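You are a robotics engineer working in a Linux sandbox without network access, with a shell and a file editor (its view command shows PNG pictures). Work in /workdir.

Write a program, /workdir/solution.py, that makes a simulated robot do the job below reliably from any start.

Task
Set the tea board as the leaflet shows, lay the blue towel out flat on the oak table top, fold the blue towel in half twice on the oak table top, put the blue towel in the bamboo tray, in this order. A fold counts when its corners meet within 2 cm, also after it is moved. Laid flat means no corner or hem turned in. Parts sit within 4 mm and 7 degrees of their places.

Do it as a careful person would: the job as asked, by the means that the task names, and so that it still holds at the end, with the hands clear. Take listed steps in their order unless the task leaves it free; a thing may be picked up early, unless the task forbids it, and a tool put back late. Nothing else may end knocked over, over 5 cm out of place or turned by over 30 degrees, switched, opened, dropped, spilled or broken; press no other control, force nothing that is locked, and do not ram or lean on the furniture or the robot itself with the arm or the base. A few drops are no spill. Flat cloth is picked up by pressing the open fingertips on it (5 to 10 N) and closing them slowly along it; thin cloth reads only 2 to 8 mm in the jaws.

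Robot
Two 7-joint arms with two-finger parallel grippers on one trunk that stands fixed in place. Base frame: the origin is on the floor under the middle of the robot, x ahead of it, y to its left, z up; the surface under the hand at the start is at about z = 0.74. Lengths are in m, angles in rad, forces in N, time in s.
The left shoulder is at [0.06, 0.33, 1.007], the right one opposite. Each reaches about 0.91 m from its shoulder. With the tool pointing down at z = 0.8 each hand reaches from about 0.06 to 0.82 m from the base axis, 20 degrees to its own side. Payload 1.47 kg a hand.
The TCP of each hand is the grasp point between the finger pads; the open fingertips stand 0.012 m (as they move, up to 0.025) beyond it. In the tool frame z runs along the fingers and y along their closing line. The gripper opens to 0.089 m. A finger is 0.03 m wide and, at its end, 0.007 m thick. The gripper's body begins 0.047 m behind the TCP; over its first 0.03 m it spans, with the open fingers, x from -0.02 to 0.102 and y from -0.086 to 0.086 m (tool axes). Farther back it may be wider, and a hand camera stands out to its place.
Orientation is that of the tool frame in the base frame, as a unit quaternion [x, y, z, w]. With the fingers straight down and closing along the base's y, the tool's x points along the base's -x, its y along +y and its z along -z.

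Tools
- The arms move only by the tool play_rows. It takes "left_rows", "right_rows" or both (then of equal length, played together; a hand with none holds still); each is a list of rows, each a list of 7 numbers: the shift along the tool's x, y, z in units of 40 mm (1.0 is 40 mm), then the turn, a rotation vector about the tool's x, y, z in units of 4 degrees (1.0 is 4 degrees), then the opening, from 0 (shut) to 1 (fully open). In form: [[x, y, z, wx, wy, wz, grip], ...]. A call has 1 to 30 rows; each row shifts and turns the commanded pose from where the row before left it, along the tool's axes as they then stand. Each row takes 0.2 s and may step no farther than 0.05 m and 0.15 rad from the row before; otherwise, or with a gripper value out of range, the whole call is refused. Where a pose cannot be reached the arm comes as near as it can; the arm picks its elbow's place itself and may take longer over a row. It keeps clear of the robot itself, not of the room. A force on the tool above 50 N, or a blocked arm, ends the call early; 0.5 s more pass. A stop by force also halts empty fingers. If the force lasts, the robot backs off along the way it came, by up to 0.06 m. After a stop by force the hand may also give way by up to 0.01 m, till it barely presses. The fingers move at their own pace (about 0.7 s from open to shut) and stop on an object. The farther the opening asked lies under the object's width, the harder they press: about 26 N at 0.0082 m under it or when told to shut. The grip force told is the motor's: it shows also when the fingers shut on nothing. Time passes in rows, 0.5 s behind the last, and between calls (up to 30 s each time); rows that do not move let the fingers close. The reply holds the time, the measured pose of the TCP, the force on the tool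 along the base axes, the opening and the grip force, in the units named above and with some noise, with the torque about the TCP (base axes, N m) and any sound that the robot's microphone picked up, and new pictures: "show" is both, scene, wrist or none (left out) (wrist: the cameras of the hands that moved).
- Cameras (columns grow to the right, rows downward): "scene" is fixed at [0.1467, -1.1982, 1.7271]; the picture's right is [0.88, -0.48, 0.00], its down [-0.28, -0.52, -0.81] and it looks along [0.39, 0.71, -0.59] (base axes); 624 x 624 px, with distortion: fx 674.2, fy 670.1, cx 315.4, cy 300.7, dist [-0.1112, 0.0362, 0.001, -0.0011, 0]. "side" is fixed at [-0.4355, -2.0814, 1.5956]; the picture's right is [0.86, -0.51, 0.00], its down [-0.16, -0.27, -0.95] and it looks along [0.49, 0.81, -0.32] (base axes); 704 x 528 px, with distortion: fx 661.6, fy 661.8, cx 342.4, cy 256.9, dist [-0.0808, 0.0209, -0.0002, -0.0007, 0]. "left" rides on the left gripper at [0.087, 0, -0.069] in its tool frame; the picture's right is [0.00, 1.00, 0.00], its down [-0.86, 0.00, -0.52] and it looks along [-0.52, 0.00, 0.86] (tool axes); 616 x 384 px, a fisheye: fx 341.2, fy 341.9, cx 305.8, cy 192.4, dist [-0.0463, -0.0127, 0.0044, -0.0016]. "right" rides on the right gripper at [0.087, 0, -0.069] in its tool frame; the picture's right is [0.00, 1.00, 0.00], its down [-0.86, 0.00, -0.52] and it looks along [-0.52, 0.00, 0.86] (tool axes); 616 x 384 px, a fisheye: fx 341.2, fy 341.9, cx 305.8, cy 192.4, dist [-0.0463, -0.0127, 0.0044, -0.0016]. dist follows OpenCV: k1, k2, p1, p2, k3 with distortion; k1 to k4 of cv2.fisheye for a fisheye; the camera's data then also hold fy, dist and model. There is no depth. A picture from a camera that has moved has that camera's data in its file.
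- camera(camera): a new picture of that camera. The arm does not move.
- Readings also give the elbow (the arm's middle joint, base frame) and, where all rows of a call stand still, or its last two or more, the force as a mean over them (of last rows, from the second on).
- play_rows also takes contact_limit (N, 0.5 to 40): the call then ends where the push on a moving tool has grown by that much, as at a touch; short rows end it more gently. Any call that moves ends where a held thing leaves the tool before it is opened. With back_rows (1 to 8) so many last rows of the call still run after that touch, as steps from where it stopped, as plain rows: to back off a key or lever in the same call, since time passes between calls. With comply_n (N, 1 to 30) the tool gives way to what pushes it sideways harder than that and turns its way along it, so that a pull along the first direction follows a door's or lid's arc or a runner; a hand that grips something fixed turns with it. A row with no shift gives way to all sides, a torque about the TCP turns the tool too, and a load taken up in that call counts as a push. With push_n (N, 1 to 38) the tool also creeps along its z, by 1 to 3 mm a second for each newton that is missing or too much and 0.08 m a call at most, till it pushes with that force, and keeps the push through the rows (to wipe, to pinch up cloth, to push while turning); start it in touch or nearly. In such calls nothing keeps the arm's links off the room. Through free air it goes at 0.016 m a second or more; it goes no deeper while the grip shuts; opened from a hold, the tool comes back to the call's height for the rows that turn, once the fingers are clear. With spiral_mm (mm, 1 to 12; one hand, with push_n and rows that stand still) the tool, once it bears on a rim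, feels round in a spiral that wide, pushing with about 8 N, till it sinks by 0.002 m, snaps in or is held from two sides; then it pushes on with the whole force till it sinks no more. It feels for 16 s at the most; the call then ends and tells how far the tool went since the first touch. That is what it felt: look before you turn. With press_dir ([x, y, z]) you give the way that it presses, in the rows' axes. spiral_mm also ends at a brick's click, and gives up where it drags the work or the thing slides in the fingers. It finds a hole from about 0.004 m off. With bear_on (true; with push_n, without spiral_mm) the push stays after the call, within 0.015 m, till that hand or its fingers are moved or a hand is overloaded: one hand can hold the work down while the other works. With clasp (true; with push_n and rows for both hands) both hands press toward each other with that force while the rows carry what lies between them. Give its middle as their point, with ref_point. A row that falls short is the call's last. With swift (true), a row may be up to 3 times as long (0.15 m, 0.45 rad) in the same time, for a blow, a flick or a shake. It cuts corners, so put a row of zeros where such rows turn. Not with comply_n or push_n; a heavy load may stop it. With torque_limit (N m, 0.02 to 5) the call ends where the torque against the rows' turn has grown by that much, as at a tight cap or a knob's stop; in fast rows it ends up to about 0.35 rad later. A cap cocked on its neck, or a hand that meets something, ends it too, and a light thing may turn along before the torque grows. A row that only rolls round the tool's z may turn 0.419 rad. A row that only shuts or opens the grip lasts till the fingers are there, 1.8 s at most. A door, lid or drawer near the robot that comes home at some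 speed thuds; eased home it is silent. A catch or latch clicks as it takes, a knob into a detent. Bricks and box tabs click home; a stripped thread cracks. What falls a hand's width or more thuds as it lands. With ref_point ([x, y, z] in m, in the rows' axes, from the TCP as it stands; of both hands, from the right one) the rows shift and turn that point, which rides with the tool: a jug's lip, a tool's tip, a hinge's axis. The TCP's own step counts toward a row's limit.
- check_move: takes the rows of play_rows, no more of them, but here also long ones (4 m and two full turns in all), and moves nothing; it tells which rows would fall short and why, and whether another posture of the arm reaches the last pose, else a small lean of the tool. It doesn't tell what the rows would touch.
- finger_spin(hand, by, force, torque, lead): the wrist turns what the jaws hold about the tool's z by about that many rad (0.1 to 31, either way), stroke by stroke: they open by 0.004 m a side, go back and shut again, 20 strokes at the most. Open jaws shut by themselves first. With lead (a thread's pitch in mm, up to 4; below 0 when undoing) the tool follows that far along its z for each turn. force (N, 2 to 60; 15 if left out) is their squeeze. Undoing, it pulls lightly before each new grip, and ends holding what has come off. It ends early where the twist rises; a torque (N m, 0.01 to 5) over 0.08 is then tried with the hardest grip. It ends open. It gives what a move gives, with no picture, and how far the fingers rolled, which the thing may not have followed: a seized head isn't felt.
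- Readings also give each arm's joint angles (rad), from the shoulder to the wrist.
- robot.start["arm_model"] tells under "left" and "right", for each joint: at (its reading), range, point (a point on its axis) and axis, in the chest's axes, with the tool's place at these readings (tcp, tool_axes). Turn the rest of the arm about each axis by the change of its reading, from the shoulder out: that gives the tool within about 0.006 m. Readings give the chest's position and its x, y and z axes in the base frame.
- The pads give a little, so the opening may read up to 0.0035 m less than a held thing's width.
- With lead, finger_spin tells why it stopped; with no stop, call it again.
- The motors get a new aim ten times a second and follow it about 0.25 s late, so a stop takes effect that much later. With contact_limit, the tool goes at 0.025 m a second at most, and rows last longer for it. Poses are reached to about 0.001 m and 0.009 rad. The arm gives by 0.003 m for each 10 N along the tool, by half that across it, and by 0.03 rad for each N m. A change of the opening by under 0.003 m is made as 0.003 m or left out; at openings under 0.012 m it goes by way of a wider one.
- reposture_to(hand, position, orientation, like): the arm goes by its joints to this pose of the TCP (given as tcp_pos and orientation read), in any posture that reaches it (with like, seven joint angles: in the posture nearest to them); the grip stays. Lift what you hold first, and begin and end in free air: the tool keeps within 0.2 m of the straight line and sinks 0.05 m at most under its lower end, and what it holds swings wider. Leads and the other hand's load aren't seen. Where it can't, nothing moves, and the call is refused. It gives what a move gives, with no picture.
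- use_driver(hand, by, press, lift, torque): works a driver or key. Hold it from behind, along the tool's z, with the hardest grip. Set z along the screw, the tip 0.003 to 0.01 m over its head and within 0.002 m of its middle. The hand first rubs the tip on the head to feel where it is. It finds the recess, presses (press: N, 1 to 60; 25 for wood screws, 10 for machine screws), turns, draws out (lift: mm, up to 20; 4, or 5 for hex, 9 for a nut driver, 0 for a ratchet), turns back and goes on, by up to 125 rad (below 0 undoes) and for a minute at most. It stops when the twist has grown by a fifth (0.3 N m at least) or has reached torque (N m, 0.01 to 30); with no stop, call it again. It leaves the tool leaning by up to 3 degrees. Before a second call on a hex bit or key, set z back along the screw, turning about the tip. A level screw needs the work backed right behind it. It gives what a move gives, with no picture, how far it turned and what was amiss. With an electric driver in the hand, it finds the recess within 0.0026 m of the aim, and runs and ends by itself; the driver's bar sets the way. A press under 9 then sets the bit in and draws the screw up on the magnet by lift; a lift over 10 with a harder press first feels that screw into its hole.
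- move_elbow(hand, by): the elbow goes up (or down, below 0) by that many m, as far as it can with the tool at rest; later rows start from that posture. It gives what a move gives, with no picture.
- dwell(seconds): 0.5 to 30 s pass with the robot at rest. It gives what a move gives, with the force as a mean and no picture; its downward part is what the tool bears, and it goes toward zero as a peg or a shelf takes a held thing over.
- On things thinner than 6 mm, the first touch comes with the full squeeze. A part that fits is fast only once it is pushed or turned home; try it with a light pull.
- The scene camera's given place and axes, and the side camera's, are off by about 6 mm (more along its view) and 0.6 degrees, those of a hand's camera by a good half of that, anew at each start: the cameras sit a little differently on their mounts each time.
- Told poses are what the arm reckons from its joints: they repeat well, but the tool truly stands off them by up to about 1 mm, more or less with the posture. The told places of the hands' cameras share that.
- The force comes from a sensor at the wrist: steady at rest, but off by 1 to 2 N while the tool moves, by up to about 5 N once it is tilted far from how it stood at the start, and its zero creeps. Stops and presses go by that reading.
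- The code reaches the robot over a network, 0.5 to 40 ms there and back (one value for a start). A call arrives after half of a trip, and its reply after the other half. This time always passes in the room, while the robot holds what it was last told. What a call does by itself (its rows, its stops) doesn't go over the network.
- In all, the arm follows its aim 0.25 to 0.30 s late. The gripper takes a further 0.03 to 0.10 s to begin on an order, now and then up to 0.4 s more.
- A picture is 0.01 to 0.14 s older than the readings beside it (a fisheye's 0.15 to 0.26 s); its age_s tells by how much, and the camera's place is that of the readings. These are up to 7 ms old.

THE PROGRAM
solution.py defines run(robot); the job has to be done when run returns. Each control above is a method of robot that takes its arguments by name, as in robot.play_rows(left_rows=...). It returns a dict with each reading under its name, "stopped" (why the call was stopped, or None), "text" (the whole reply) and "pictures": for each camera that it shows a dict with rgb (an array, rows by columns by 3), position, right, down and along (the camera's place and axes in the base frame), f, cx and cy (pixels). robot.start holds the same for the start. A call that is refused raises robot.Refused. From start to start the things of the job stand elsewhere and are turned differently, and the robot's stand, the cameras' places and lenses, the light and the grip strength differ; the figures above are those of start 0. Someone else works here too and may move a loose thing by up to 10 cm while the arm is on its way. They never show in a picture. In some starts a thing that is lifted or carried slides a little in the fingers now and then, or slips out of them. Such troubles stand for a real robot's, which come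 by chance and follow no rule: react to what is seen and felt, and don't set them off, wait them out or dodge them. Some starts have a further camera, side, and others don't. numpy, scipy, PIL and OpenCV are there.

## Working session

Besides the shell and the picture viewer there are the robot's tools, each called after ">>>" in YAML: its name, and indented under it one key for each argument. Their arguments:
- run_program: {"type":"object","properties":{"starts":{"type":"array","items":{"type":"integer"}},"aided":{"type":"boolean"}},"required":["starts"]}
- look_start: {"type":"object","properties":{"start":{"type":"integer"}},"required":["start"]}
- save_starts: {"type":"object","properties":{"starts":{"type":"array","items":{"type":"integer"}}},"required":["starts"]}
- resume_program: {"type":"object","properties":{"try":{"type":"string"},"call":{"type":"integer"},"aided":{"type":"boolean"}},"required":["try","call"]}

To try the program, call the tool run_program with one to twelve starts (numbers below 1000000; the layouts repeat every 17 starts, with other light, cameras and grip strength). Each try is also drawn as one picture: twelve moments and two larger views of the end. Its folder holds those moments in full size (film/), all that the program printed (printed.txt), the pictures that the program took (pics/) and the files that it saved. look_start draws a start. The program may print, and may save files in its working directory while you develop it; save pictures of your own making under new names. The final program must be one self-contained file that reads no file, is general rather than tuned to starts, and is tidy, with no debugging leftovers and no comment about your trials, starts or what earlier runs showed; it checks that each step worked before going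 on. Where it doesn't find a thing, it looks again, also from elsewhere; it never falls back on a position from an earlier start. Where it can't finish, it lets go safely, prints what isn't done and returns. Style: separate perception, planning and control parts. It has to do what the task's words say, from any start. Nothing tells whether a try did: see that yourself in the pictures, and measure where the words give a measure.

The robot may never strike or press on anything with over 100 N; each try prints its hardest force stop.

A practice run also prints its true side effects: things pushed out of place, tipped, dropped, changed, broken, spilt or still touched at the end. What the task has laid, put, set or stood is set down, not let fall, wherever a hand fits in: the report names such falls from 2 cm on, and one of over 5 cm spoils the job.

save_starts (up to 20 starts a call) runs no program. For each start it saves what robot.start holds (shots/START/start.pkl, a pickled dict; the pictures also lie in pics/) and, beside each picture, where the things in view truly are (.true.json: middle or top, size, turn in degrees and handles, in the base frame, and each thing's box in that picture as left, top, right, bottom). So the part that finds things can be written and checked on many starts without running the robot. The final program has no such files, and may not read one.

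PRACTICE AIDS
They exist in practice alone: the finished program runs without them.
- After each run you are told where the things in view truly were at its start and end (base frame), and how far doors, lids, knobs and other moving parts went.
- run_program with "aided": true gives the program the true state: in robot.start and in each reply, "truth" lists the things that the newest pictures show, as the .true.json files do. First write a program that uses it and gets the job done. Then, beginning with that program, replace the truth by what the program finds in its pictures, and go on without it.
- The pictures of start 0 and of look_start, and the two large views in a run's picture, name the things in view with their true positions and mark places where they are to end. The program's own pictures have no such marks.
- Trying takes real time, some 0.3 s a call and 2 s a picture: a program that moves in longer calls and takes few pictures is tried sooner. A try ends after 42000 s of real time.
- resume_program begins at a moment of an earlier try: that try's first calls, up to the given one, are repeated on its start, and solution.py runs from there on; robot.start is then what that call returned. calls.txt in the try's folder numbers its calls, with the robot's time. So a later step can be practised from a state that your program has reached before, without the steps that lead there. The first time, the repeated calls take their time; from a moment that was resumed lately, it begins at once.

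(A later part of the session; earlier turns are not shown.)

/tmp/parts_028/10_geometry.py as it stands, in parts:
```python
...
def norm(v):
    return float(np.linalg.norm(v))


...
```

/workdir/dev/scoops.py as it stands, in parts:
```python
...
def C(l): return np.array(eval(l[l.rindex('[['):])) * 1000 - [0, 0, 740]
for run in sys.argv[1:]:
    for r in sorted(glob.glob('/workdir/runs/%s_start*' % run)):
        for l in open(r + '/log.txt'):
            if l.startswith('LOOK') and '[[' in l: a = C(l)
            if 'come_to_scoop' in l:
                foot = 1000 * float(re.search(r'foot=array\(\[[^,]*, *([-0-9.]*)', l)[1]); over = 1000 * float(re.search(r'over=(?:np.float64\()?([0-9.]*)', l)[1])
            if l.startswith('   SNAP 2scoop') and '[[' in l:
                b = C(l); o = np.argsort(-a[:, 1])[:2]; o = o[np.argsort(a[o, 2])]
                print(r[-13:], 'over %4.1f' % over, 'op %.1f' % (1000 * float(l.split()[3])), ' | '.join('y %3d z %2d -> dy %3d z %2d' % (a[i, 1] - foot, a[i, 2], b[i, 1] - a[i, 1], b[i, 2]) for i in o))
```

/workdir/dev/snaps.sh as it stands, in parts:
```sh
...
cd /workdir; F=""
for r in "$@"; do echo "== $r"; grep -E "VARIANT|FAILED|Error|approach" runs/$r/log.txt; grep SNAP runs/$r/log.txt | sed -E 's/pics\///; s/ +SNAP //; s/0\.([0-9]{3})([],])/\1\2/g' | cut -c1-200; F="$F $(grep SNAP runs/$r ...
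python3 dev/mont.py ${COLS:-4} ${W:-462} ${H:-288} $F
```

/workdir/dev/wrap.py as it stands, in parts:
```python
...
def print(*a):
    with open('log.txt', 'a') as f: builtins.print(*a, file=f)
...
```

```bash
cd /workdir; for s in 2364 2457 2346 2292; do echo "== $s"; awk '/^SPREAD/{p=1} p{print} /^FOLD1/{p=0}' runs/047_start$s/log.txt | sed -E 's/ d01 .* d13 [0-9]+//; s/np.float64//g' | cut -c1-235; done
```

```text
== 2364
SPREAD call 170 open 0.98 top 0.752  [[0.714, 0.174, 0.744], [0.705, -0.118, 0.741], [0.417, -0.105, 0.741], [0.432, 0.19, 0.745]]
    still_there True 
    pinch False {'right': 0.0025, 'left': 0.0076} call 176
   SNAP 1pinch pics/210_right.png 0.0025 open 0.88 top 0.756  [[0.702, 0.177, 0.741], [0.691, -0.118, 0.741], [0.434, -0.107, 0.741], [0.451, 0.189, 0.745]]
   SNAP 1pinch pics/211_left.png 0.0076 open 0.88 top 0.756  [[0.702, 0.177, 0.741], [0.691, -0.118, 0.741], [0.434, -0.107, 0.741], [0.451, 0.189, 0.745]]
LOOK call 182 t 333 real 1594 area 0.94 whole 1 open 1 flat 0 sides [281 298 271 293] gaps [5 6 6 9] rag 7 | open 0.93 top 0.755  [[0.706, 0.179, 0.742], [0.703, -0.112, 0.741], [0.421, -0.101, 0.741], [0.45, 0.19, 0.743]]
  TAKE False turn 0.02 merit 0.002 {'right': ([0.563, -0.09], 176, -1.63), 'left': ([0.567, 0.155], 176, 4.65)}
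    still_there True 
    pinch False {'right': 0.0025, 'left': 0.0067} call 188
   SNAP 1pinch pics/223_right.png 0.0025 open 0.84 top 0.761  [[0.698, 0.182, 0.741], [0.694, -0.114, 0.741], [0.437, -0.102, 0.741], [0.481, 0.189, 0.744]]
   SNAP 1pinch pics/224_left.png 0.0067 open 0.84 top 0.761  [[0.698, 0.182, 0.741], [0.694, -0.114, 0.741], [0.437, -0.102, 0.741], [0.481, 0.189, 0.744]]
LOOK call 194 t 353 real 1691 area 0.91 whole 1 open 0 flat 0 sides [277 299 265 287] gaps [ 7  4  9 13] rag 11 | open 0.91 top 0.756  [[0.702, 0.183, 0.741], [0.705, -0.109, 0.741], [0.428, -0.102, 0.741], [0.463, 0.189, 0.743]]
  TAKE False turn -0.01 merit 0.004 {'right': ([0.565, -0.088], 177, -1.62), 'left': ([0.562, 0.157], 178, 4.67)}
FOLD1 False 277.1 call 194 misfit 129.3 open 0.91 top 0.756  [[0.702, 0.183, 0.741], [0.705, -0.109, 0.741], [0.428, -0.102, 0.741], [0.463, 0.189, 0.743]]
== 2457
SPREAD call 165 open 0.98 top 0.751  [[0.575, 0.229, 0.751], [0.55, -0.055, 0.741], [0.259, -0.03, 0.741], [0.288, 0.265, 0.741]]
    still_there True 
    pinch True {'right': 0.0025, 'left': 0.0025} call 171
   SNAP 1pinch pics/206_right.png 0.0025 open 0.89 top 0.763  [[0.562, 0.233, 0.751], [0.534, -0.053, 0.741], [0.277, -0.033, 0.741], [0.306, 0.264, 0.741]]
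   SNAP 1pinch pics/207_left.png 0.0025 open 0.89 top 0.763  [[0.562, 0.233, 0.751], [0.534, -0.053, 0.741], [0.277, -0.033, 0.741], [0.306, 0.264, 0.741]]
  TAKE True turn 0.11 merit 0.005 {'right': ([0.407, -0.017], 175, -1.66), 'left': ([0.431, 0.226], 174, 4.6)}
    hang True lay [0.407 0.191] way 0 merit 0.028 lean 0.17 open 0.09 top 0.915  [[0.269, 0.327, 0.769], [0.261, 0.046, 0.767], [0.26, 0.037, 0.773], [0.256, 0.334, 0.772]]
   SNAP 1hang pics/209_right.png 0.0025 open 0.10 top 0.915  [[0.267, 0.327, 0.769], [0.259, 0.046, 0.767], [0.258, 0.037, 0.773], [0.253, 0.334, 0.771]]
   SNAP 1hang pics/210_left.png 0.0025 open 0.11 top 0.915  [[0.263, 0.327, 0.769], [0.256, 0.046, 0.767], [0.256, 0.037, 0.773], [0.25, 0.334, 0.772]]
    lay_down True open 0.46 top 0.792  [[0.327, 0.327, 0.759], [0.331, 0.049, 0.741], [0.326, 0.044, 0.741], [0.325, 0.333, 0.758]]
LOOK call 182 t 319 real 1687 area 0.52 whole 1 open 0 flat 0 sides [295 144 296 152] gaps [1 1 1 1] rag 4 | open 0.49 top 0.767  [[0.329, 0.326, 0.758], [0.331, 0.049, 0.741], [0.326, 0.044, 0.741], [0.326, 0.332, 0.757]]
FOLD1 True 7.1 call 182 misfit 4.4 open 0.49 top 0.767  [[0.329, 0.326, 0.758], [0.331, 0.049, 0.741], [0.326, 0.044, 0.741], [0.326, 0.332, 0.757]]
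SPREAD call 271 open 0.97 top 0.755  [[0.377, -0.034, 0.749], [0.382, 0.258, 0.741], [0.672, 0.256, 0.741], [0.655, -0.039, 0.747]]
    still_there True 
    pinch False {'right': 0.0073, 'left': 0.0025} call 277
   SNAP 1pinch pics/321_right.png 0.0073 open 0.89 top 0.758  [[0.397, -0.037, 0.748], [0.401, 0.259, 0.741], [0.659, 0.259, 0.741], [0.649, -0.039, 0.741]]
   SNAP 1pinch pics/322_left.png 0.0025 open 0.89 top 0.758  [[0.397, -0.037, 0.748], [0.401, 0.259, 0.741], [0.659, 0.259, 0.741], [0.649, -0.039, 0.741]]
LOOK call 283 t 540 real 3872 area 0.94 whole 1 open 0 flat 0 sides [296 266 294 283] gaps [6 2 3 4] rag 7 | open 0.92 top 0.754  [[0.399, -0.039, 0.749], [0.391, 0.251, 0.741], [0.67, 0.257, 0.741], [0.656, -0.036, 0.741]]
  TAKE False turn -0.01 merit 0.005 {'right': ([0.533, -0.011], 179, -1.59), 'left': ([0.528, 0.233], 179, 4.7)}
FOLD1 False 279.1 call 283 misfit 135.7 open 0.92 top 0.754  [[0.399, -0.039, 0.749], [0.391, 0.251, 0.741], [0.67, 0.257, 0.741], [0.656, -0.036, 0.741]]
== 2346
SPREAD call 164 open 0.97 top 0.755  [[0.733, -0.169, 0.755], [0.451, -0.161, 0.742], [0.466, 0.128, 0.741], [0.753, 0.112, 0.745]]
    still_there True 
    pinch False {'right': 0.0024, 'left': 0.0073} call 170
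   SNAP 1pinch pics/203_right.png 0.0024 open 0.88 top 0.758  [[0.724, -0.177, 0.748], [0.47, -0.164, 0.741], [0.488, 0.13, 0.741], [0.739, 0.114, 0.745]]
   SNAP 1pinch pics/204_left.png 0.0073 open 0.88 top 0.758  [[0.724, -0.177, 0.748], [0.47, -0.164, 0.741], [0.488, 0.13, 0.741], [0.739, 0.114, 0.745]]
LOOK call 176 t 317 real 1543 area 0.96 whole 1 open 1 flat 0 sides [280 294 288 289] gaps [5 2 6 7] rag 6 | open 0.95 top 0.751  [[0.733, -0.175, 0.75], [0.459, -0.167, 0.742], [0.464, 0.123, 0.741], [0.746, 0.111, 0.745]]
  TAKE False turn 0.03 merit 0.004 {'right': ([0.598, -0.146], 178, -4.75), 'left': ([0.605, 0.095], 178, 1.54)}
    still_there True 
    pinch True {'right': 0.0029, 'left': 0.0024} call 182
   SNAP 1pinch pics/217_right.png 0.0029 open 0.84 top 0.761  [[0.717, -0.179, 0.747], [0.477, -0.17, 0.741], [0.486, 0.125, 0.741], [0.731, 0.114, 0.744]]
   SNAP 1pinch pics/218_left.png 0.0024 open 0.84 top 0.761  [[0.717, -0.179, 0.747], [0.477, -0.17, 0.741], [0.486, 0.125, 0.741], [0.731, 0.114, 0.744]]
  TAKE True turn 0.02 merit 0.004 {'right': ([0.601, -0.149], 178, -4.75), 'left': ([0.606, 0.093], 178, 1.54)}
    hang True lay [0.506 0.032] way 0 merit 0.016 lean 0.00 open 0.11 top 0.915  [[0.348, -0.118, 0.781], [0.338, -0.107, 0.772], [0.352, 0.18, 0.774], [0.357, 0.172, 0.772]]
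   SNAP 1hang pics/220_right.png 0.0029 open 0.11 top 0.915  [[0.347, -0.118, 0.781], [0.338, -0.107, 0.772], [0.351, 0.18, 0.774], [0.356, 0.172, 0.772]]
   SNAP 1hang pics/221_left.png 0.0024 open 0.11 top 0.915  [[0.346, -0.119, 0.781], [0.336, -0.107, 0.773], [0.349, 0.18, 0.774], [0.354, 0.172, 0.772]]
    lay_down True open 0.47 top 0.791  [[0.433, -0.109, 0.742], [0.423, -0.103, 0.744], [0.428, 0.179, 0.764], [0.428, 0.175, 0.761]]
LOOK call 193 t 355 real 1854 area 0.52 whole 1 open 0 flat 0 sides [148 302 149 294] gaps [6 1 1 4] rag 6 | open 0.50 top 0.767  [[0.433, -0.109, 0.742], [0.423, -0.104, 0.744], [0.429, 0.179, 0.764], [0.429, 0.175, 0.761]]
FOLD1 True 11.4 call 193 misfit 6.6 open 0.50 top 0.767  [[0.433, -0.109, 0.742], [0.423, -0.104, 0.744], [0.429, 0.179, 0.764], [0.429, 0.175, 0.761]]
== 2292
SPREAD call 168 open 0.99 top 0.752  [[0.551, -0.097, 0.743], [0.266, -0.089, 0.741], [0.264, 0.203, 0.741], [0.551, 0.197, 0.741]]
    still_there True 
    pinch True {'right': 0.0024, 'left': 0.0024} call 174
   SNAP 1pinch pics/208_right.png 0.0024 open 0.88 top 0.755  [[0.535, -0.101, 0.741], [0.282, -0.092, 0.741], [0.279, 0.201, 0.741], [0.535, 0.196, 0.741]]
   SNAP 1pinch pics/209_left.png 0.0024 open 0.88 top 0.755  [[0.535, -0.101, 0.741], [0.282, -0.092, 0.741], [0.279, 0.201, 0.741], [0.535, 0.196, 0.741]]
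  TAKE True turn 0.01 merit 0.003 {'right': ([0.404, -0.07], 0, -1.57), 'left': ([0.404, 0.175], -1, 4.7)}
    hang True lay [0.407 0.14 ] way 0 merit 0.028 lean 0.12 open 0.11 top 0.914  [[0.26, -0.014, 0.77], [0.249, 0.021, 0.777], [0.256, 0.282, 0.773], [0.255, 0.28, 0.769]]
   SNAP 1hang pics/212_right.png 0.0024 open 0.11 top 0.914  [[0.258, -0.014, 0.77], [0.246, 0.021, 0.777], [0.253, 0.282, 0.773], [0.252, 0.28, 0.769]]
   SNAP 1hang pics/213_left.png 0.0024 open 0.12 top 0.914  [[0.253, -0.014, 0.77], [0.241, 0.02, 0.777], [0.247, 0.282, 0.773], [0.246, 0.28, 0.77]]
    lay_down True open 0.46 top 0.792  [[0.332, -0.014, 0.741], [0.333, 0.018, 0.742], [0.327, 0.275, 0.774], [0.323, 0.273, 0.771]]
LOOK call 185 t 327 real 1569 area 0.51 whole 1 open 0 flat 0 sides [303 142 296 147] gaps [4 2 1 1] rag 7 | open 0.50 top 0.782  [[0.332, -0.014, 0.741], [0.333, 0.018, 0.742], [0.331, 0.276, 0.773], [0.327, 0.274, 0.771]]
FOLD1 True 32.0 call 185 misfit 7.7 open 0.50 top 0.782  [[0.332, -0.014, 0.741], [0.333, 0.018, 0.742], [0.331, 0.276, 0.773], [0.327, 0.274, 0.771]]
SPREAD call 348 open 0.97 top 0.754  [[0.271, -0.096, 0.741], [0.269, 0.189, 0.754], [0.557, 0.197, 0.741], [0.557, -0.098, 0.747]]
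    still_there True 
    pinch False {'right': 0.0082, 'left': 0.0024} call 354
   SNAP 1pinch pics/403_right.png 0.0082 open 0.88 top 0.757  [[0.285, -0.1, 0.741], [0.286, 0.192, 0.753], [0.542, 0.198, 0.741], [0.54, -0.098, 0.745]]
   SNAP 1pinch pics/404_left.png 0.0024 open 0.88 top 0.757  [[0.285, -0.1, 0.741], [0.286, 0.192, 0.753], [0.542, 0.198, 0.741], [0.54, -0.098, 0.745]]
LOOK call 360 t 685 real 4465 area 0.97 whole 1 open 1 flat 1 sides [286 297 286 290] gaps [6 5 4 4] rag 6 | open 0.95 top 0.754  [[0.267, -0.091, 0.742], [0.272, 0.19, 0.754], [0.552, 0.194, 0.741], [0.548, -0.097, 0.747]]
  TAKE False turn -0.02 merit 0.005 {'right': ([0.418, -0.072], 0, -1.57), 'left': ([0.412, 0.172], 0, 4.72)}
    still_there True 
    pinch True {'right': 0.0024, 'left': 0.0024} call 366
   SNAP 1pinch pics/415_right.png 0.0024 open 0.85 top 0.756  [[0.282, -0.1, 0.741], [0.287, 0.191, 0.753], [0.543, 0.191, 0.741], [0.52, -0.103, 0.745]]
   SNAP 1pinch pics/416_left.png 0.0024 open 0.85 top 0.756  [[0.282, -0.1, 0.741], [0.287, 0.191, 0.753], [0.543, 0.191, 0.741], [0.52, -0.103, 0.745]]
  TAKE True turn 0.03 merit 0.005 {'right': ([0.407, -0.071], 179, -1.59), 'left': ([0.412, 0.173], 180, 4.71)}
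    hang True lay [0.407 0.14 ] way 0 merit 0.028 lean 0.12 open 0.13 top 0.915  [[0.26, -0.015, 0.777], [0.242, 0.274, 0.771], [0.25, 0.279, 0.77], [0.286, -0.007, 0.796]]
   SNAP 1hang pics/418_right.png 0.0024 open 0.14 top 0.915  [[0.258, -0.015, 0.777], [0.239, 0.274, 0.771], [0.247, 0.279, 0.77], [0.283, -0.007, 0.796]]
   SNAP 1hang pics/419_left.png 0.0024 open 0.13 top 0.915  [[0.257, -0.015, 0.776], [0.235, 0.274, 0.772], [0.243, 0.279, 0.771], [0.28, -0.007, 0.796]]
    lay_down True open 0.46 top 0.791  [[0.328, -0.007, 0.741], [0.325, 0.259, 0.784], [0.321, 0.267, 0.774], [0.357, -0.015, 0.744]]
LOOK call 377 t 714 real 4742 area 0.52 whole 1 open 0 flat 0 sides [297 141 306 154] gaps [7 5 5 1] rag 5 | open 0.48 top 0.783  [[0.327, -0.008, 0.741], [0.328, 0.257, 0.783], [0.324, 0.265, 0.773], [0.356, -0.016, 0.744]]
FOLD1 True 30.2 call 377 misfit 11.3 open 0.48 top 0.783  [[0.327, -0.008, 0.741], [0.328, 0.257, 0.783], [0.324, 0.265, 0.773], [0.356, -0.016, 0.744]]
```

```bash
cd /workdir; cat dev/mont.py; grep -n "scoop" runs/047_start2457/log.txt runs/047_start2328/log.txt | sed -E 's/ d01 .* d13 [0-9]+//; s/np.float64//g' | cut -c1-260; cat > /tmp/m.py <<'EOF'
import cv2, numpy as np, sys
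L=[('2364','211_left'),('2364','224_left'),('2457','321_right'),('2346','204_left'),('2292','403_right'),('2364','210_right'),('2346','217_right'),('2292','208_right')]
ims=[]
for s,n in L:
    im=cv2.imread(f'/workdir/runs/047_start{s}/pics/{n}.png')[110:330,176:436]; im=cv2.resize(im,None,fx=1.5,fy=1.5,interpolation=cv2.INTER_CUBIC); cv2.putText(im,s+' '+n,(3,13),0,.45,(0,255,255),1); ims.append(im)
cv2.imwrite('/tmp/a.png',np.vstack([np.hstack(ims[:4]),np.hstack(ims[4:])]))
EOF
python3 /tmp/m.py
```

```text
import cv2,numpy as np,sys
def mont(paths,out,cols=3,w=616,h=384):
    ims=[]
    for p in paths:
        i=cv2.imread(p) if isinstance(p,str) else p
        s=min(w/i.shape[1],h/i.shape[0]); i=cv2.resize(i,None,fx=s,fy=s,interpolation=cv2.INTER_CUBIC if s>1 else cv2.INTER_AREA)
        c=np.zeros((h,w,3),np.uint8); c[:i.shape[0],:i.shape[1]]=i[:h,:w]
        if isinstance(p,str): cv2.putText(c,p.split('/')[-1][:-4],(4,14),0,0.5,(0,255,255),1)
        ims.append(c)
    while len(ims)%cols: ims.append(np.zeros_like(ims[0]))
    cv2.imwrite(out,np.vstack([np.hstack(ims[i:i+cols]) for i in range(0,len(ims),cols)]))
if __name__=='__main__':
    mont(sys.argv[4:],'/tmp/a.png',int(sys.argv[1]),int(sys.argv[2]),int(sys.argv[3]))
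runs/047_start2457/log.txt:31:    come_to_scoop True Flip(foot=array([0.4011, 0.3113]), way=1.5660657505396354, far=0.2659992183928396, over=(0.017652929994755137), yaw=(3.1368620773345324), last_lean=0.7)
runs/047_start2457/log.txt:32:    scoop True {'left': 0.0112} call 188
runs/047_start2457/log.txt:33:   SNAP 2scoop pics/224_left.png 0.0112 open 0.49 top 0.774  [[0.332, 0.331, 0.76], [0.331, 0.049, 0.741], [0.326, 0.044, 0.741], [0.332, 0.337, 0.76]]
runs/047_start2328/log.txt:29:    come_to_scoop True Flip(foot=array([0.4476, 0.2099]), way=1.557297912806224, far=0.2650162669507599, over=(0.022138459507854164), yaw=(3.12809423960112), last_lean=0.7)
runs/047_start2328/log.txt:30:    scoop True {'left': 0.0027} call 175
runs/047_start2328/log.txt:31:   SNAP 2scoop pics/210_left.png 0.0027 open 0.51 top 0.779  [[0.376, -0.056, 0.741], [0.372, -0.051, 0.745], [0.374, 0.23, 0.77], [0.377, 0.232, 0.771]]
runs/047_start2328/log.txt:97:    come_to_scoop True Flip(foot=array([0.4495, 0.2099]), way=1.543080642293067, far=0.26356481483625405, over=(0.022783976059333817), yaw=(3.113876969087963), last_lean=0.7)
runs/047_start2328/log.txt:98:    scoop True {'left': 0.0092} call 333
runs/047_start2328/log.txt:99:   SNAP 2scoop pics/382_left.png 0.0092 open 0.49 top 0.779  [[0.386, 0.239, 0.756], [0.389, 0.239, 0.757], [0.375, -0.052, 0.751], [0.374, -0.05, 0.752]]
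```

View /tmp/a.png

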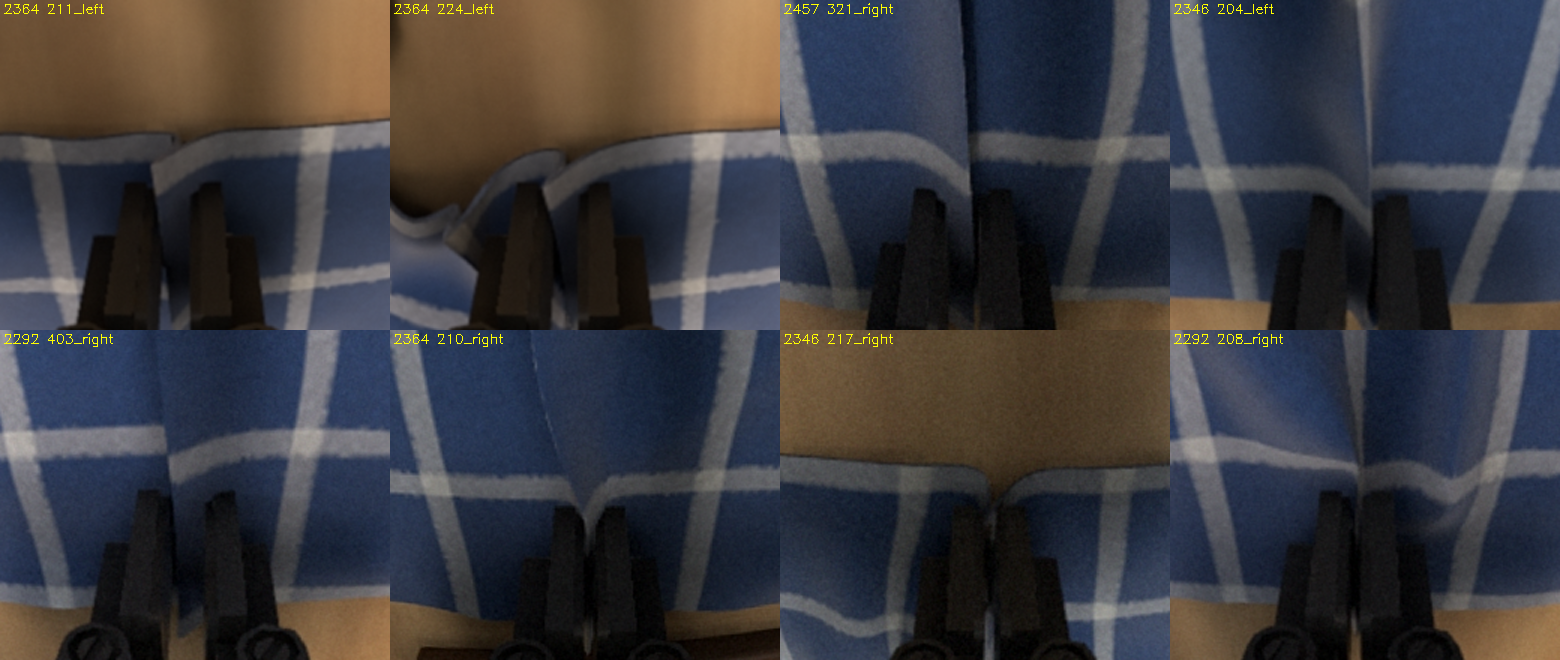

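```bash
cd /workdir; cat dev/f1.py
```

```text
"""f1.py RUN.. : per first fold, each corner (x, height) at pinch, hang, lay, end"""
import sys, glob, numpy as np
def C(l): return np.array(eval(l[l.rindex('[['):])) * 1000 - [0, 0, 740]
for run in sys.argv[1:]:
    for r in sorted(glob.glob('/workdir/runs/%s_start*' % run)):
        S = {}; ops = []
        for l in open(r + '/log.txt'):
            w = l.split()
            if l.startswith('SPREAD') and '[[' in l: S = {'flat': C(l)}; ops = []
            if l.startswith('   SNAP 1') and '[[' in l:
                S[w[1][1:]] = C(l)
                if w[1] == '1pinch': ops = (ops + [float(w[3]) * 1000])[-2:]
            if l.startswith('FOLD1') and '[[' in l and 'lay_down' in S:
                e = C(l); f = S['flat']; o = np.argsort(e[:, 1])
                out = ''
                for name, pair in (('far', o[:2]), ('rim', o[2:])):
                    b, t = sorted(pair, key=lambda i: -f[i, 0])
                    out += ' | %s bot c%d z%2d top c%d z%2d d(%3d %3d) hang dz %3d' % (name, b, e[b, 2], t, e[t, 2], *(e[t, :2] - e[b, :2]), S['hang'][t, 2] - S['hang'][b, 2])
                print(r[-13:].split('/')[-1], '%-5s %5s' % (w[1], w[2]), 'op %s' % np.round(ops, 1), 'flatz', f[:, 2].astype(int), 'pinchz', S['pinch'][:, 2].astype(int), out)
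```

```bash
cd /workdir; cat > dev/pin.py <<'EOF'
"""first-fold pinches: offset from the true middle line vs jaw reading"""
import sys, glob, re, numpy as np
def C(l): return np.array(eval(l[l.rindex('[['):])) * 1000 - [0, 0, 740]
rows = []
for run in sys.argv[1:]:
    for r in sorted(glob.glob('/workdir/runs/%s_start*' % run)):
        on = False
        for l in open(r + '/log.txt'):
            if l.startswith('SPREAD') and '[[' in l: on, F, k, ops = True, C(l), 0, None
            elif on and l.startswith('LOOK') and '[[' in l: N = C(l)
            elif on and l.startswith('    pinch'): ops = eval(re.search(r'\{.*\}', l).group(0))
            elif on and l.startswith('   SNAP 1pinch') and '[[' in l: P = C(l)
            elif on and l.startswith('  TAKE') and ops:
                holds = eval(l[l.index('{'):].replace('np.float64', ''))
                if k == 0:
                    for h, (p, way, yaw) in holds.items():
                        p = np.array(p) * 1000; d = np.array([np.cos(np.radians(way)), np.sin(np.radians(way))])
                        o = np.argsort(abs((F[:, :2] - p) @ [-d[1], d[0]]))[:2]; o = o[np.argsort((F[o, :2] - p) @ d)]
                        off = (p - F[o, :2].mean(0)) @ d; inset = abs((F[o, :2].mean(0) - p) @ [-d[1], d[0]])
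                        mv = (P[o, :2] - F[o, :2]) @ d
                        rows.append((ops[h] * 1000, r[-13:].split('/')[-1], h[0], off, inset, np.linalg.norm(F[o[0], :2] - F[o[1], :2]), F[o, 2], mv, o))
                k += 1; ops = None
            elif l.startswith('FOLD1'): on = False
rows.sort(key=lambda r: r[0])
bad = [r for r in rows if r[0] > 4]; good = [r for r in rows if r[0] <= 4]
print(len(rows), 'bad', len(bad))
for name, g in (('good', good), ('bad', bad)):
    print(name, 'abs off %.1f' % np.mean([abs(r[3]) for r in g]), 'inset %.1f' % np.mean([r[4] for r in g]), 'len %.1f' % np.mean([r[5] for r in g]), 'left', np.mean([r[2] == 'l' for r in g]).round(2))
for r in bad: print('%.1f %s %s off %.1f inset %.0f len %.0f' % r[:6], r[6].round(), r[7].round(), r[8])
print(np.round(sorted(r[3] for r in good)).astype(int)); print(np.round([r[0] for r in good], 1))
print(np.round(sorted(r[5] for r in good)).astype(int))
EOF
python3 dev/pin.py 038 039 044 045 047; ls runs | cut -c1-3 | uniq -c | tail -12
```

```text
114 bad 13
good abs off 2.1 inset 23.6 len 288.7 left 0.5
bad abs off 4.7 inset 24.1 len 285.4 left 0.54
5.9 039_start1988 l off 3.6 inset 25 len 291 [15.  1.] [ 10. -21.] [0 3]
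6.8 039_start2009 r off -8.2 inset 26 len 273 [14. 11.] [ 15. -19.] [2 1]
6.8 045_start2112 l off 2.0 inset 22 len 288 [16.  1.] [ 10. -19.] [0 3]
7.3 047_start2346 l off 3.6 inset 25 len 287 [5. 1.] [ 14. -22.] [3 2]
7.3 047_start2457 r off -16.6 inset 26 len 278 [7. 9.] [  6. -20.] [3 0]
7.6 047_start2364 l off 4.1 inset 27 len 282 [4. 5.] [ 12. -19.] [0 3]
7.7 039_start1836 r off 1.5 inset 24 len 285 [1. 1.] [  8. -22.] [0 1]
7.7 039_start1836 l off 2.3 inset 20 len 286 [1. 1.] [ 14. -19.] [3 2]
7.9 039_start1912 r off -0.3 inset 24 len 289 [1. 1.] [ 15. -19.] [2 3]
8.2 047_start2292 r off 4.0 inset 25 len 286 [1. 7.] [ 14. -17.] [0 3]
8.4 039_start1912 l off 0.0 inset 20 len 284 [1. 1.] [20. -7.] [2 3]
9.6 038_start1762 l off 7.7 inset 25 len 289 [1. 1.] [ 16. -21.] [3 2]
11.2 038_start1725 r off -6.8 inset 24 len 291 [1. 1.] [ 16. -19.] [2 3]
[-8 -7 -7 -5 -5 -5 -4 -3 -3 -3 -2 -2 -2 -2 -2 -2 -2 -2 -2 -2 -2 -1 -1 -1
 -1 -1 -1 -1 -1 -1 -1 -1 -1 -1 -1 -1 -1  0  0  0  0  0  0  0  0  0  0  0
  0  0  0  0  0  1  1  1  1  1  1  1  1  1  1  1  1  1  1  1  1  1  2  2
  2  2  2  2  2  2  2  3  3  3  3  3  3  3  3  3  4  4  4  4  4  4  4  4
  5  6  6  7  7]
[2.3 2.3 2.3 2.3 2.3 2.3 2.3 2.3 2.3 2.3 2.3 2.3 2.3 2.3 2.3 2.3 2.3 2.3
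 2.3 2.3 2.3 2.3 2.3 2.3 2.4 2.4 2.4 2.4 2.4 2.4 2.4 2.4 2.4 2.4 2.4 2.4
 2.4 2.4 2.4 2.4 2.4 2.4 2.4 2.4 2.4 2.4 2.4 2.4 2.4 2.4 2.4 2.4 2.4 2.4
 2.4 2.4 2.4 2.4 2.4 2.4 2.4 2.4 2.4 2.4 2.4 2.4 2.4 2.4 2.4 2.4 2.4 2.4
 2.4 2.4 2.4 2.4 2.4 2.5 2.5 2.5 2.5 2.5 2.5 2.5 2.5 2.5 2.5 2.5 2.5 2.5
 2.5 2.5 2.5 2.5 2.5 2.5 2.5 2.8 2.9 3.1 3.5]
[279 279 280 282 282 283 283 284 284 284 284 284 284 284 284 284 285 285
 285 285 286 286 286 286 286 286 286 286 286 287 287 287 287 287 287 287
 288 288 288 288 288 288 288 288 288 288 289 289 289 289 289 289 289 289
 289 289 289 289 289 290 290 290 290 290 290 290 290 290 290 290 291 291
 291 291 291 291 291 291 292 292 292 292 292 292 292 292 292 293 294 294
 294 294 294 294 294 294 294 295 295 295 298]
      1 036
      1 037
     12 038
     12 039
      1 040
      1 041
      1 042
      1 043
      1 044
     12 045
      5 046
     12 047
```

```bash
cd /workdir; grep -n "finger_reach" -A4 parts/10_geometry.py | head -12; grep -E "^(17[1-6]|18[3-9]|19[0-4]) t=" runs/047_start2328/trace.txt | cut -c1-200; grep -E "^(15[5-9]|160) t=" runs/047_start2328/trace.txt | sed -E 's/ M\[[^]]*\]//g; s/ q [-0-9. ]+//g' | cut -c1-400
```

```text
84:def finger_reach(opening):
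85-    """How far the fingertips stand beyond the TCP; they swing out as they close."""
86-    return float(np.interp(opening, [0.0, 0.03, 0.05, 0.07, MAX_OPENING], [0.025, 0.0248, 0.0228, 0.0185, 0.012]))
87-
172 t=307.0 real=1659 come_to_scoop/travel/_call  | r [0.3602, -0.5488, 1.0389] F[0.2, -0.4, -0.1] op0.0888 M[0.06, 0.02, 0.01] ff0 q -0.1 -0.4 -0.4 2.2 -0.2 1.3 -1.3
173 t=308.2 real=1661 g/scoop/_call  | l [0.4475, 0.2612, 0.8023] F[0.1, 0.7, 0.8] op0.0605 M[0.04, -0.03, 0.0] ff0 q -0.1 0.3 -0.2 2.4 1.1 1.2 -1.1
174 t=311.1 real=1673 g/scoop/_call  | l [0.4483, 0.2194, 0.7912] F[0.0, 0.8, 0.7] op0.0605 M[0.02, -0.02, 0.01] ff0 q -0.0 0.3 -0.1 2.4 1.2 1.1 -1.1
175 t=314.3 real=1702 scoop/glide/_call  | l [0.4482, 0.2391, 0.7798] F[0.0, 0.6, 0.7] op0.0027 M[0.03, -0.03, 0.01] ff28 q -0.1 0.4 -0.1 2.4 1.2 1.1 -1.1
183 t=330.8 real=1814 corners_meet/travel/_call  | l [0.414, -0.0246, 0.8221] F[0.0, -0.2, 0.3] op0.0000 M[0.03, -0.02, 0.01] ff23 q 1.0 0.3 -0.2 2.1 0.1 0.7 -0.1 | r [0.3605, -0.5503, 1.0395] F[-0.1,
184 t=332.3 real=1819 corners_meet/pat/_call  | l [0.4134, -0.0251, 0.777] F[0.1, -0.2, 0.4] op0.0000 M[0.01, -0.03, 0.01] ff23 q 1.0 0.4 -0.2 2.1 0.1 0.6 -0.1
185 t=334.7 real=1851 pat/jaws/_call  | l [0.414, -0.0257, 0.7681] F[-0.4, 0.7, 4.2] op0.0000 M[0.01, -0.02, 0.01] ff23 q 1.0 0.4 -0.2 2.1 0.1 0.6 -0.1
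186 t=336.6 real=1870 corners_meet/pat/_call  | l [0.3902, -0.0454, 0.7729] F[0.4, 0.1, 0.2] op0.0000 M[-0.03, 0.02, 0.01] ff23 q 1.0 0.4 -0.2 2.1 0.1 0.6 -0.0
187 t=339.0 real=1914 pat/jaws/_call  | l [0.3905, -0.0458, 0.7691] F[-0.7, 1.0, 5.2] op0.0000 M[0.04, 0.04, 0.02] ff23 q 1.0 0.4 -0.1 2.1 0.1 0.6 -0.0
188 t=340.6 real=1932 corners_meet/pat/_call  | l [0.3824, -0.0532, 0.7728] F[0.0, 0.0, 0.2] op0.0000 M[-0.01, -0.04, 0.02] ff23 q 1.0 0.4 -0.1 2.1 0.1 0.6 0.0
189 t=342.9 real=1972 pat/jaws/_call  | l [0.383, -0.0545, 0.7686] F[0.0, 1.0, 4.0] op0.0000 M[0.01, -0.01, 0.02] ff23 q 1.0 0.4 -0.1 2.1 0.1 0.6 0.0
190 t=344.7 real=1991 corners_meet/pat/_call  | l [0.3796, -0.0554, 0.773] F[0.3, -0.5, -0.1] op0.0000 M[0.06, 0.01, 0.0] ff22 q 1.0 0.4 -0.1 2.1 0.1 0.6 0.0
191 t=347.0 real=2025 pat/jaws/_call  | l [0.3811, -0.056, 0.7684] F[-0.6, 0.5, 5.2] op0.0000 M[0.02, 0.02, 0.02] ff22 q 1.0 0.4 -0.1 2.1 0.1 0.6 0.0
192 t=348.8 real=2040 corners_meet/pat/_call  | l [0.3779, -0.0575, 0.7734] F[0.2, -0.1, 0.0] op0.0000 M[0.01, 0.0, 0.02] ff22 q 1.0 0.4 -0.1 2.1 0.1 0.6 0.0
193 t=351.1 real=2061 pat/jaws/_call  | l [0.3786, -0.058, 0.7685] F[-0.3, -0.3, 3.7] op0.0000 M[0.0, 0.0, 0.02] ff23 q 1.0 0.4 -0.1 2.1 0.1 0.6 0.0
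194 t=352.3 real=2069 corners_meet/lift_off/_call  | l [0.3779, -0.057, 0.826] F[0.1, -0.1, -0.2] op0.0000 M[0.0, -0.01, 0.01] ff23 q 1.0 0.3 -0.1 2.1 0.1 0.7 0.0
156 t=272.1 real=1381 pinch/touch_down/_call  | l [0.5721, 0.1332, 0.791] F[0.1, 0.0, 0.3] op0.0440 ff0| r [0.5755, -0.1082, 0.7921] F[0.2, -0.2, 0.3] op0.0435 ff0
157 t=273.8 real=1388 pinch/touch_down/_call  | l [0.5709, 0.1319, 0.7672] F[0.1, 0.1, 0.1] op0.0440 ff0| r [0.5735, -0.1079, 0.7673] F[0.1, -0.2, 0.1] op0.0435 ff0
158 t=279.8 real=1448 pinch/jaws/_call  | l [0.573, 0.1313, 0.7663] F[-1.7, 0.6, 8.5] op0.0024 ff28| r [0.5751, -0.107, 0.7667] F[-0.5, 0.2, 7.1] op0.0024 ff27
```

```bash
cd /workdir; ls runs/047_start2457/pics | grep png | sed -n '/^21[4-9]\|^22[0-9]\|^23[0-3]/p' | tr '\n' ' '; sed -n 33,42p runs/047_start2457/log.txt | sed -E 's/ d01 .* d13 [0-9]+//' | cut -c1-220; grep -E "^(18[5-9]|19[0-2]) t=" runs/047_start2457/trace.txt | cut -c1-250;  python3 dev/mont.py 3 520 330 runs/047_start2457/pics/{219_right,224_left}.png $(ls runs/047_start2457/pics/22[5-9]*.png | tail -1) runs/047_start2328/pics/{382_left,210_left}.png $(ls runs/047_start2457/pics/23[0-6]_right.png | tail -1)
```

```text
217_right.png 219_right.png 224_left.png 227_left.png 232_right.png    SNAP 2scoop pics/224_left.png 0.0112 open 0.49 top 0.774  [[0.332, 0.331, 0.76], [0.331, 0.049, 0.741], [0.326, 0.044, 0.741], [0.332, 0.337, 0.76]]
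    turn_over True open 0.30 top 0.779  [[0.287, 0.175, 0.759], [0.331, 0.049, 0.741], [0.326, 0.043, 0.741], [0.343, 0.032, 0.77]]
   SNAP 2turn_over pics/227_left.png 0.0028 open 0.30 top 0.778  [[0.287, 0.175, 0.759], [0.331, 0.049, 0.741], [0.326, 0.043, 0.741], [0.343, 0.032, 0.77]]
LOOK call 196 t 348 real 1852 area 0.31 whole 1 open 0 flat 0  | open 0.31 top 0.776  [[0.287, 0.175, 0.759], [0.332, 0.049, 0.741], [0.326, 0.044, 0.741], [0.343, 0.03, 0.763]]
FOLD2 False 155.5 call 196 misfit inf open 0.31 top 0.776  [[0.287, 0.175, 0.759], [0.332, 0.049, 0.741], [0.326, 0.044, 0.741], [0.343, 0.03, 0.763]]
LAY 3 plan_unfold 
    still_there True 
    pinch True {'left': 0.0056} call 202
  TAKE True turn -0.07 merit 0.029 {'left': ([0.359, 0.066], 13, 1.79)}
    hang True lay [0.41 0.09] way 239 merit -0.019 lean 0.00 open 0.15 top 1.132  [[0.606, 0.286, 0.874], [0.491, 0.336, 0.774], [0.511, 0.36, 0.896], [0.533, 0.289, 1.109]]
185 t=327.8 real=1706 come_to_scoop/travel/_call  | r [0.3596, -0.551, 1.0425] F[-0.3, -0.3, -0.3] op0.0888 M[0.04, -0.05, -0.01] ff0 q -0.3 -0.4 -0.3 2.2 -0.1 1.3 -1.5
186 t=329.0 real=1708 g/scoop/_call  | l [0.4007, 0.3585, 0.802] F[-0.3, 0.6, -0.3] op0.0596 M[-0.07, -0.03, 0.06] ff0 q -0.1 0.3 -0.4 2.3 0.9 1.3 -1.2
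187 t=331.8 real=1720 g/scoop/_call  | l [0.4015, 0.3199, 0.7916] F[0.2, 0.7, 0.3] op0.0596 M[-0.02, 0.01, 0.01] ff0 q -0.1 0.3 -0.4 2.4 1.0 1.3 -1.2
188 t=335.0 real=1749 scoop/glide/_call  | l [0.4012, 0.3408, 0.7806] F[0.0, -0.1, 1.1] op0.0112 M[-0.01, -0.01, 0.02] ff22 q -0.1 0.4 -0.4 2.4 1.0 1.3 -1.3
190 t=340.2 real=1803 g/turn_over/_call  | l [0.3994, 0.036, 0.7762] F[0.1, 0.4, -0.5] op0.0028 M[-0.01, 0.03, 0.01] ff5 q 0.7 0.7 0.3 1.8 -0.6 1.4 1.2
192 t=341.7 real=1823 let_go/jaws/_call  | l [0.3993, 0.0361, 0.7762] F[0.4, 0.4, -0.4] op0.0280 M[-0.02, 0.06, 0.03] ff0 q 0.7 0.7 0.3 1.8 -0.6 1.4 1.2
```

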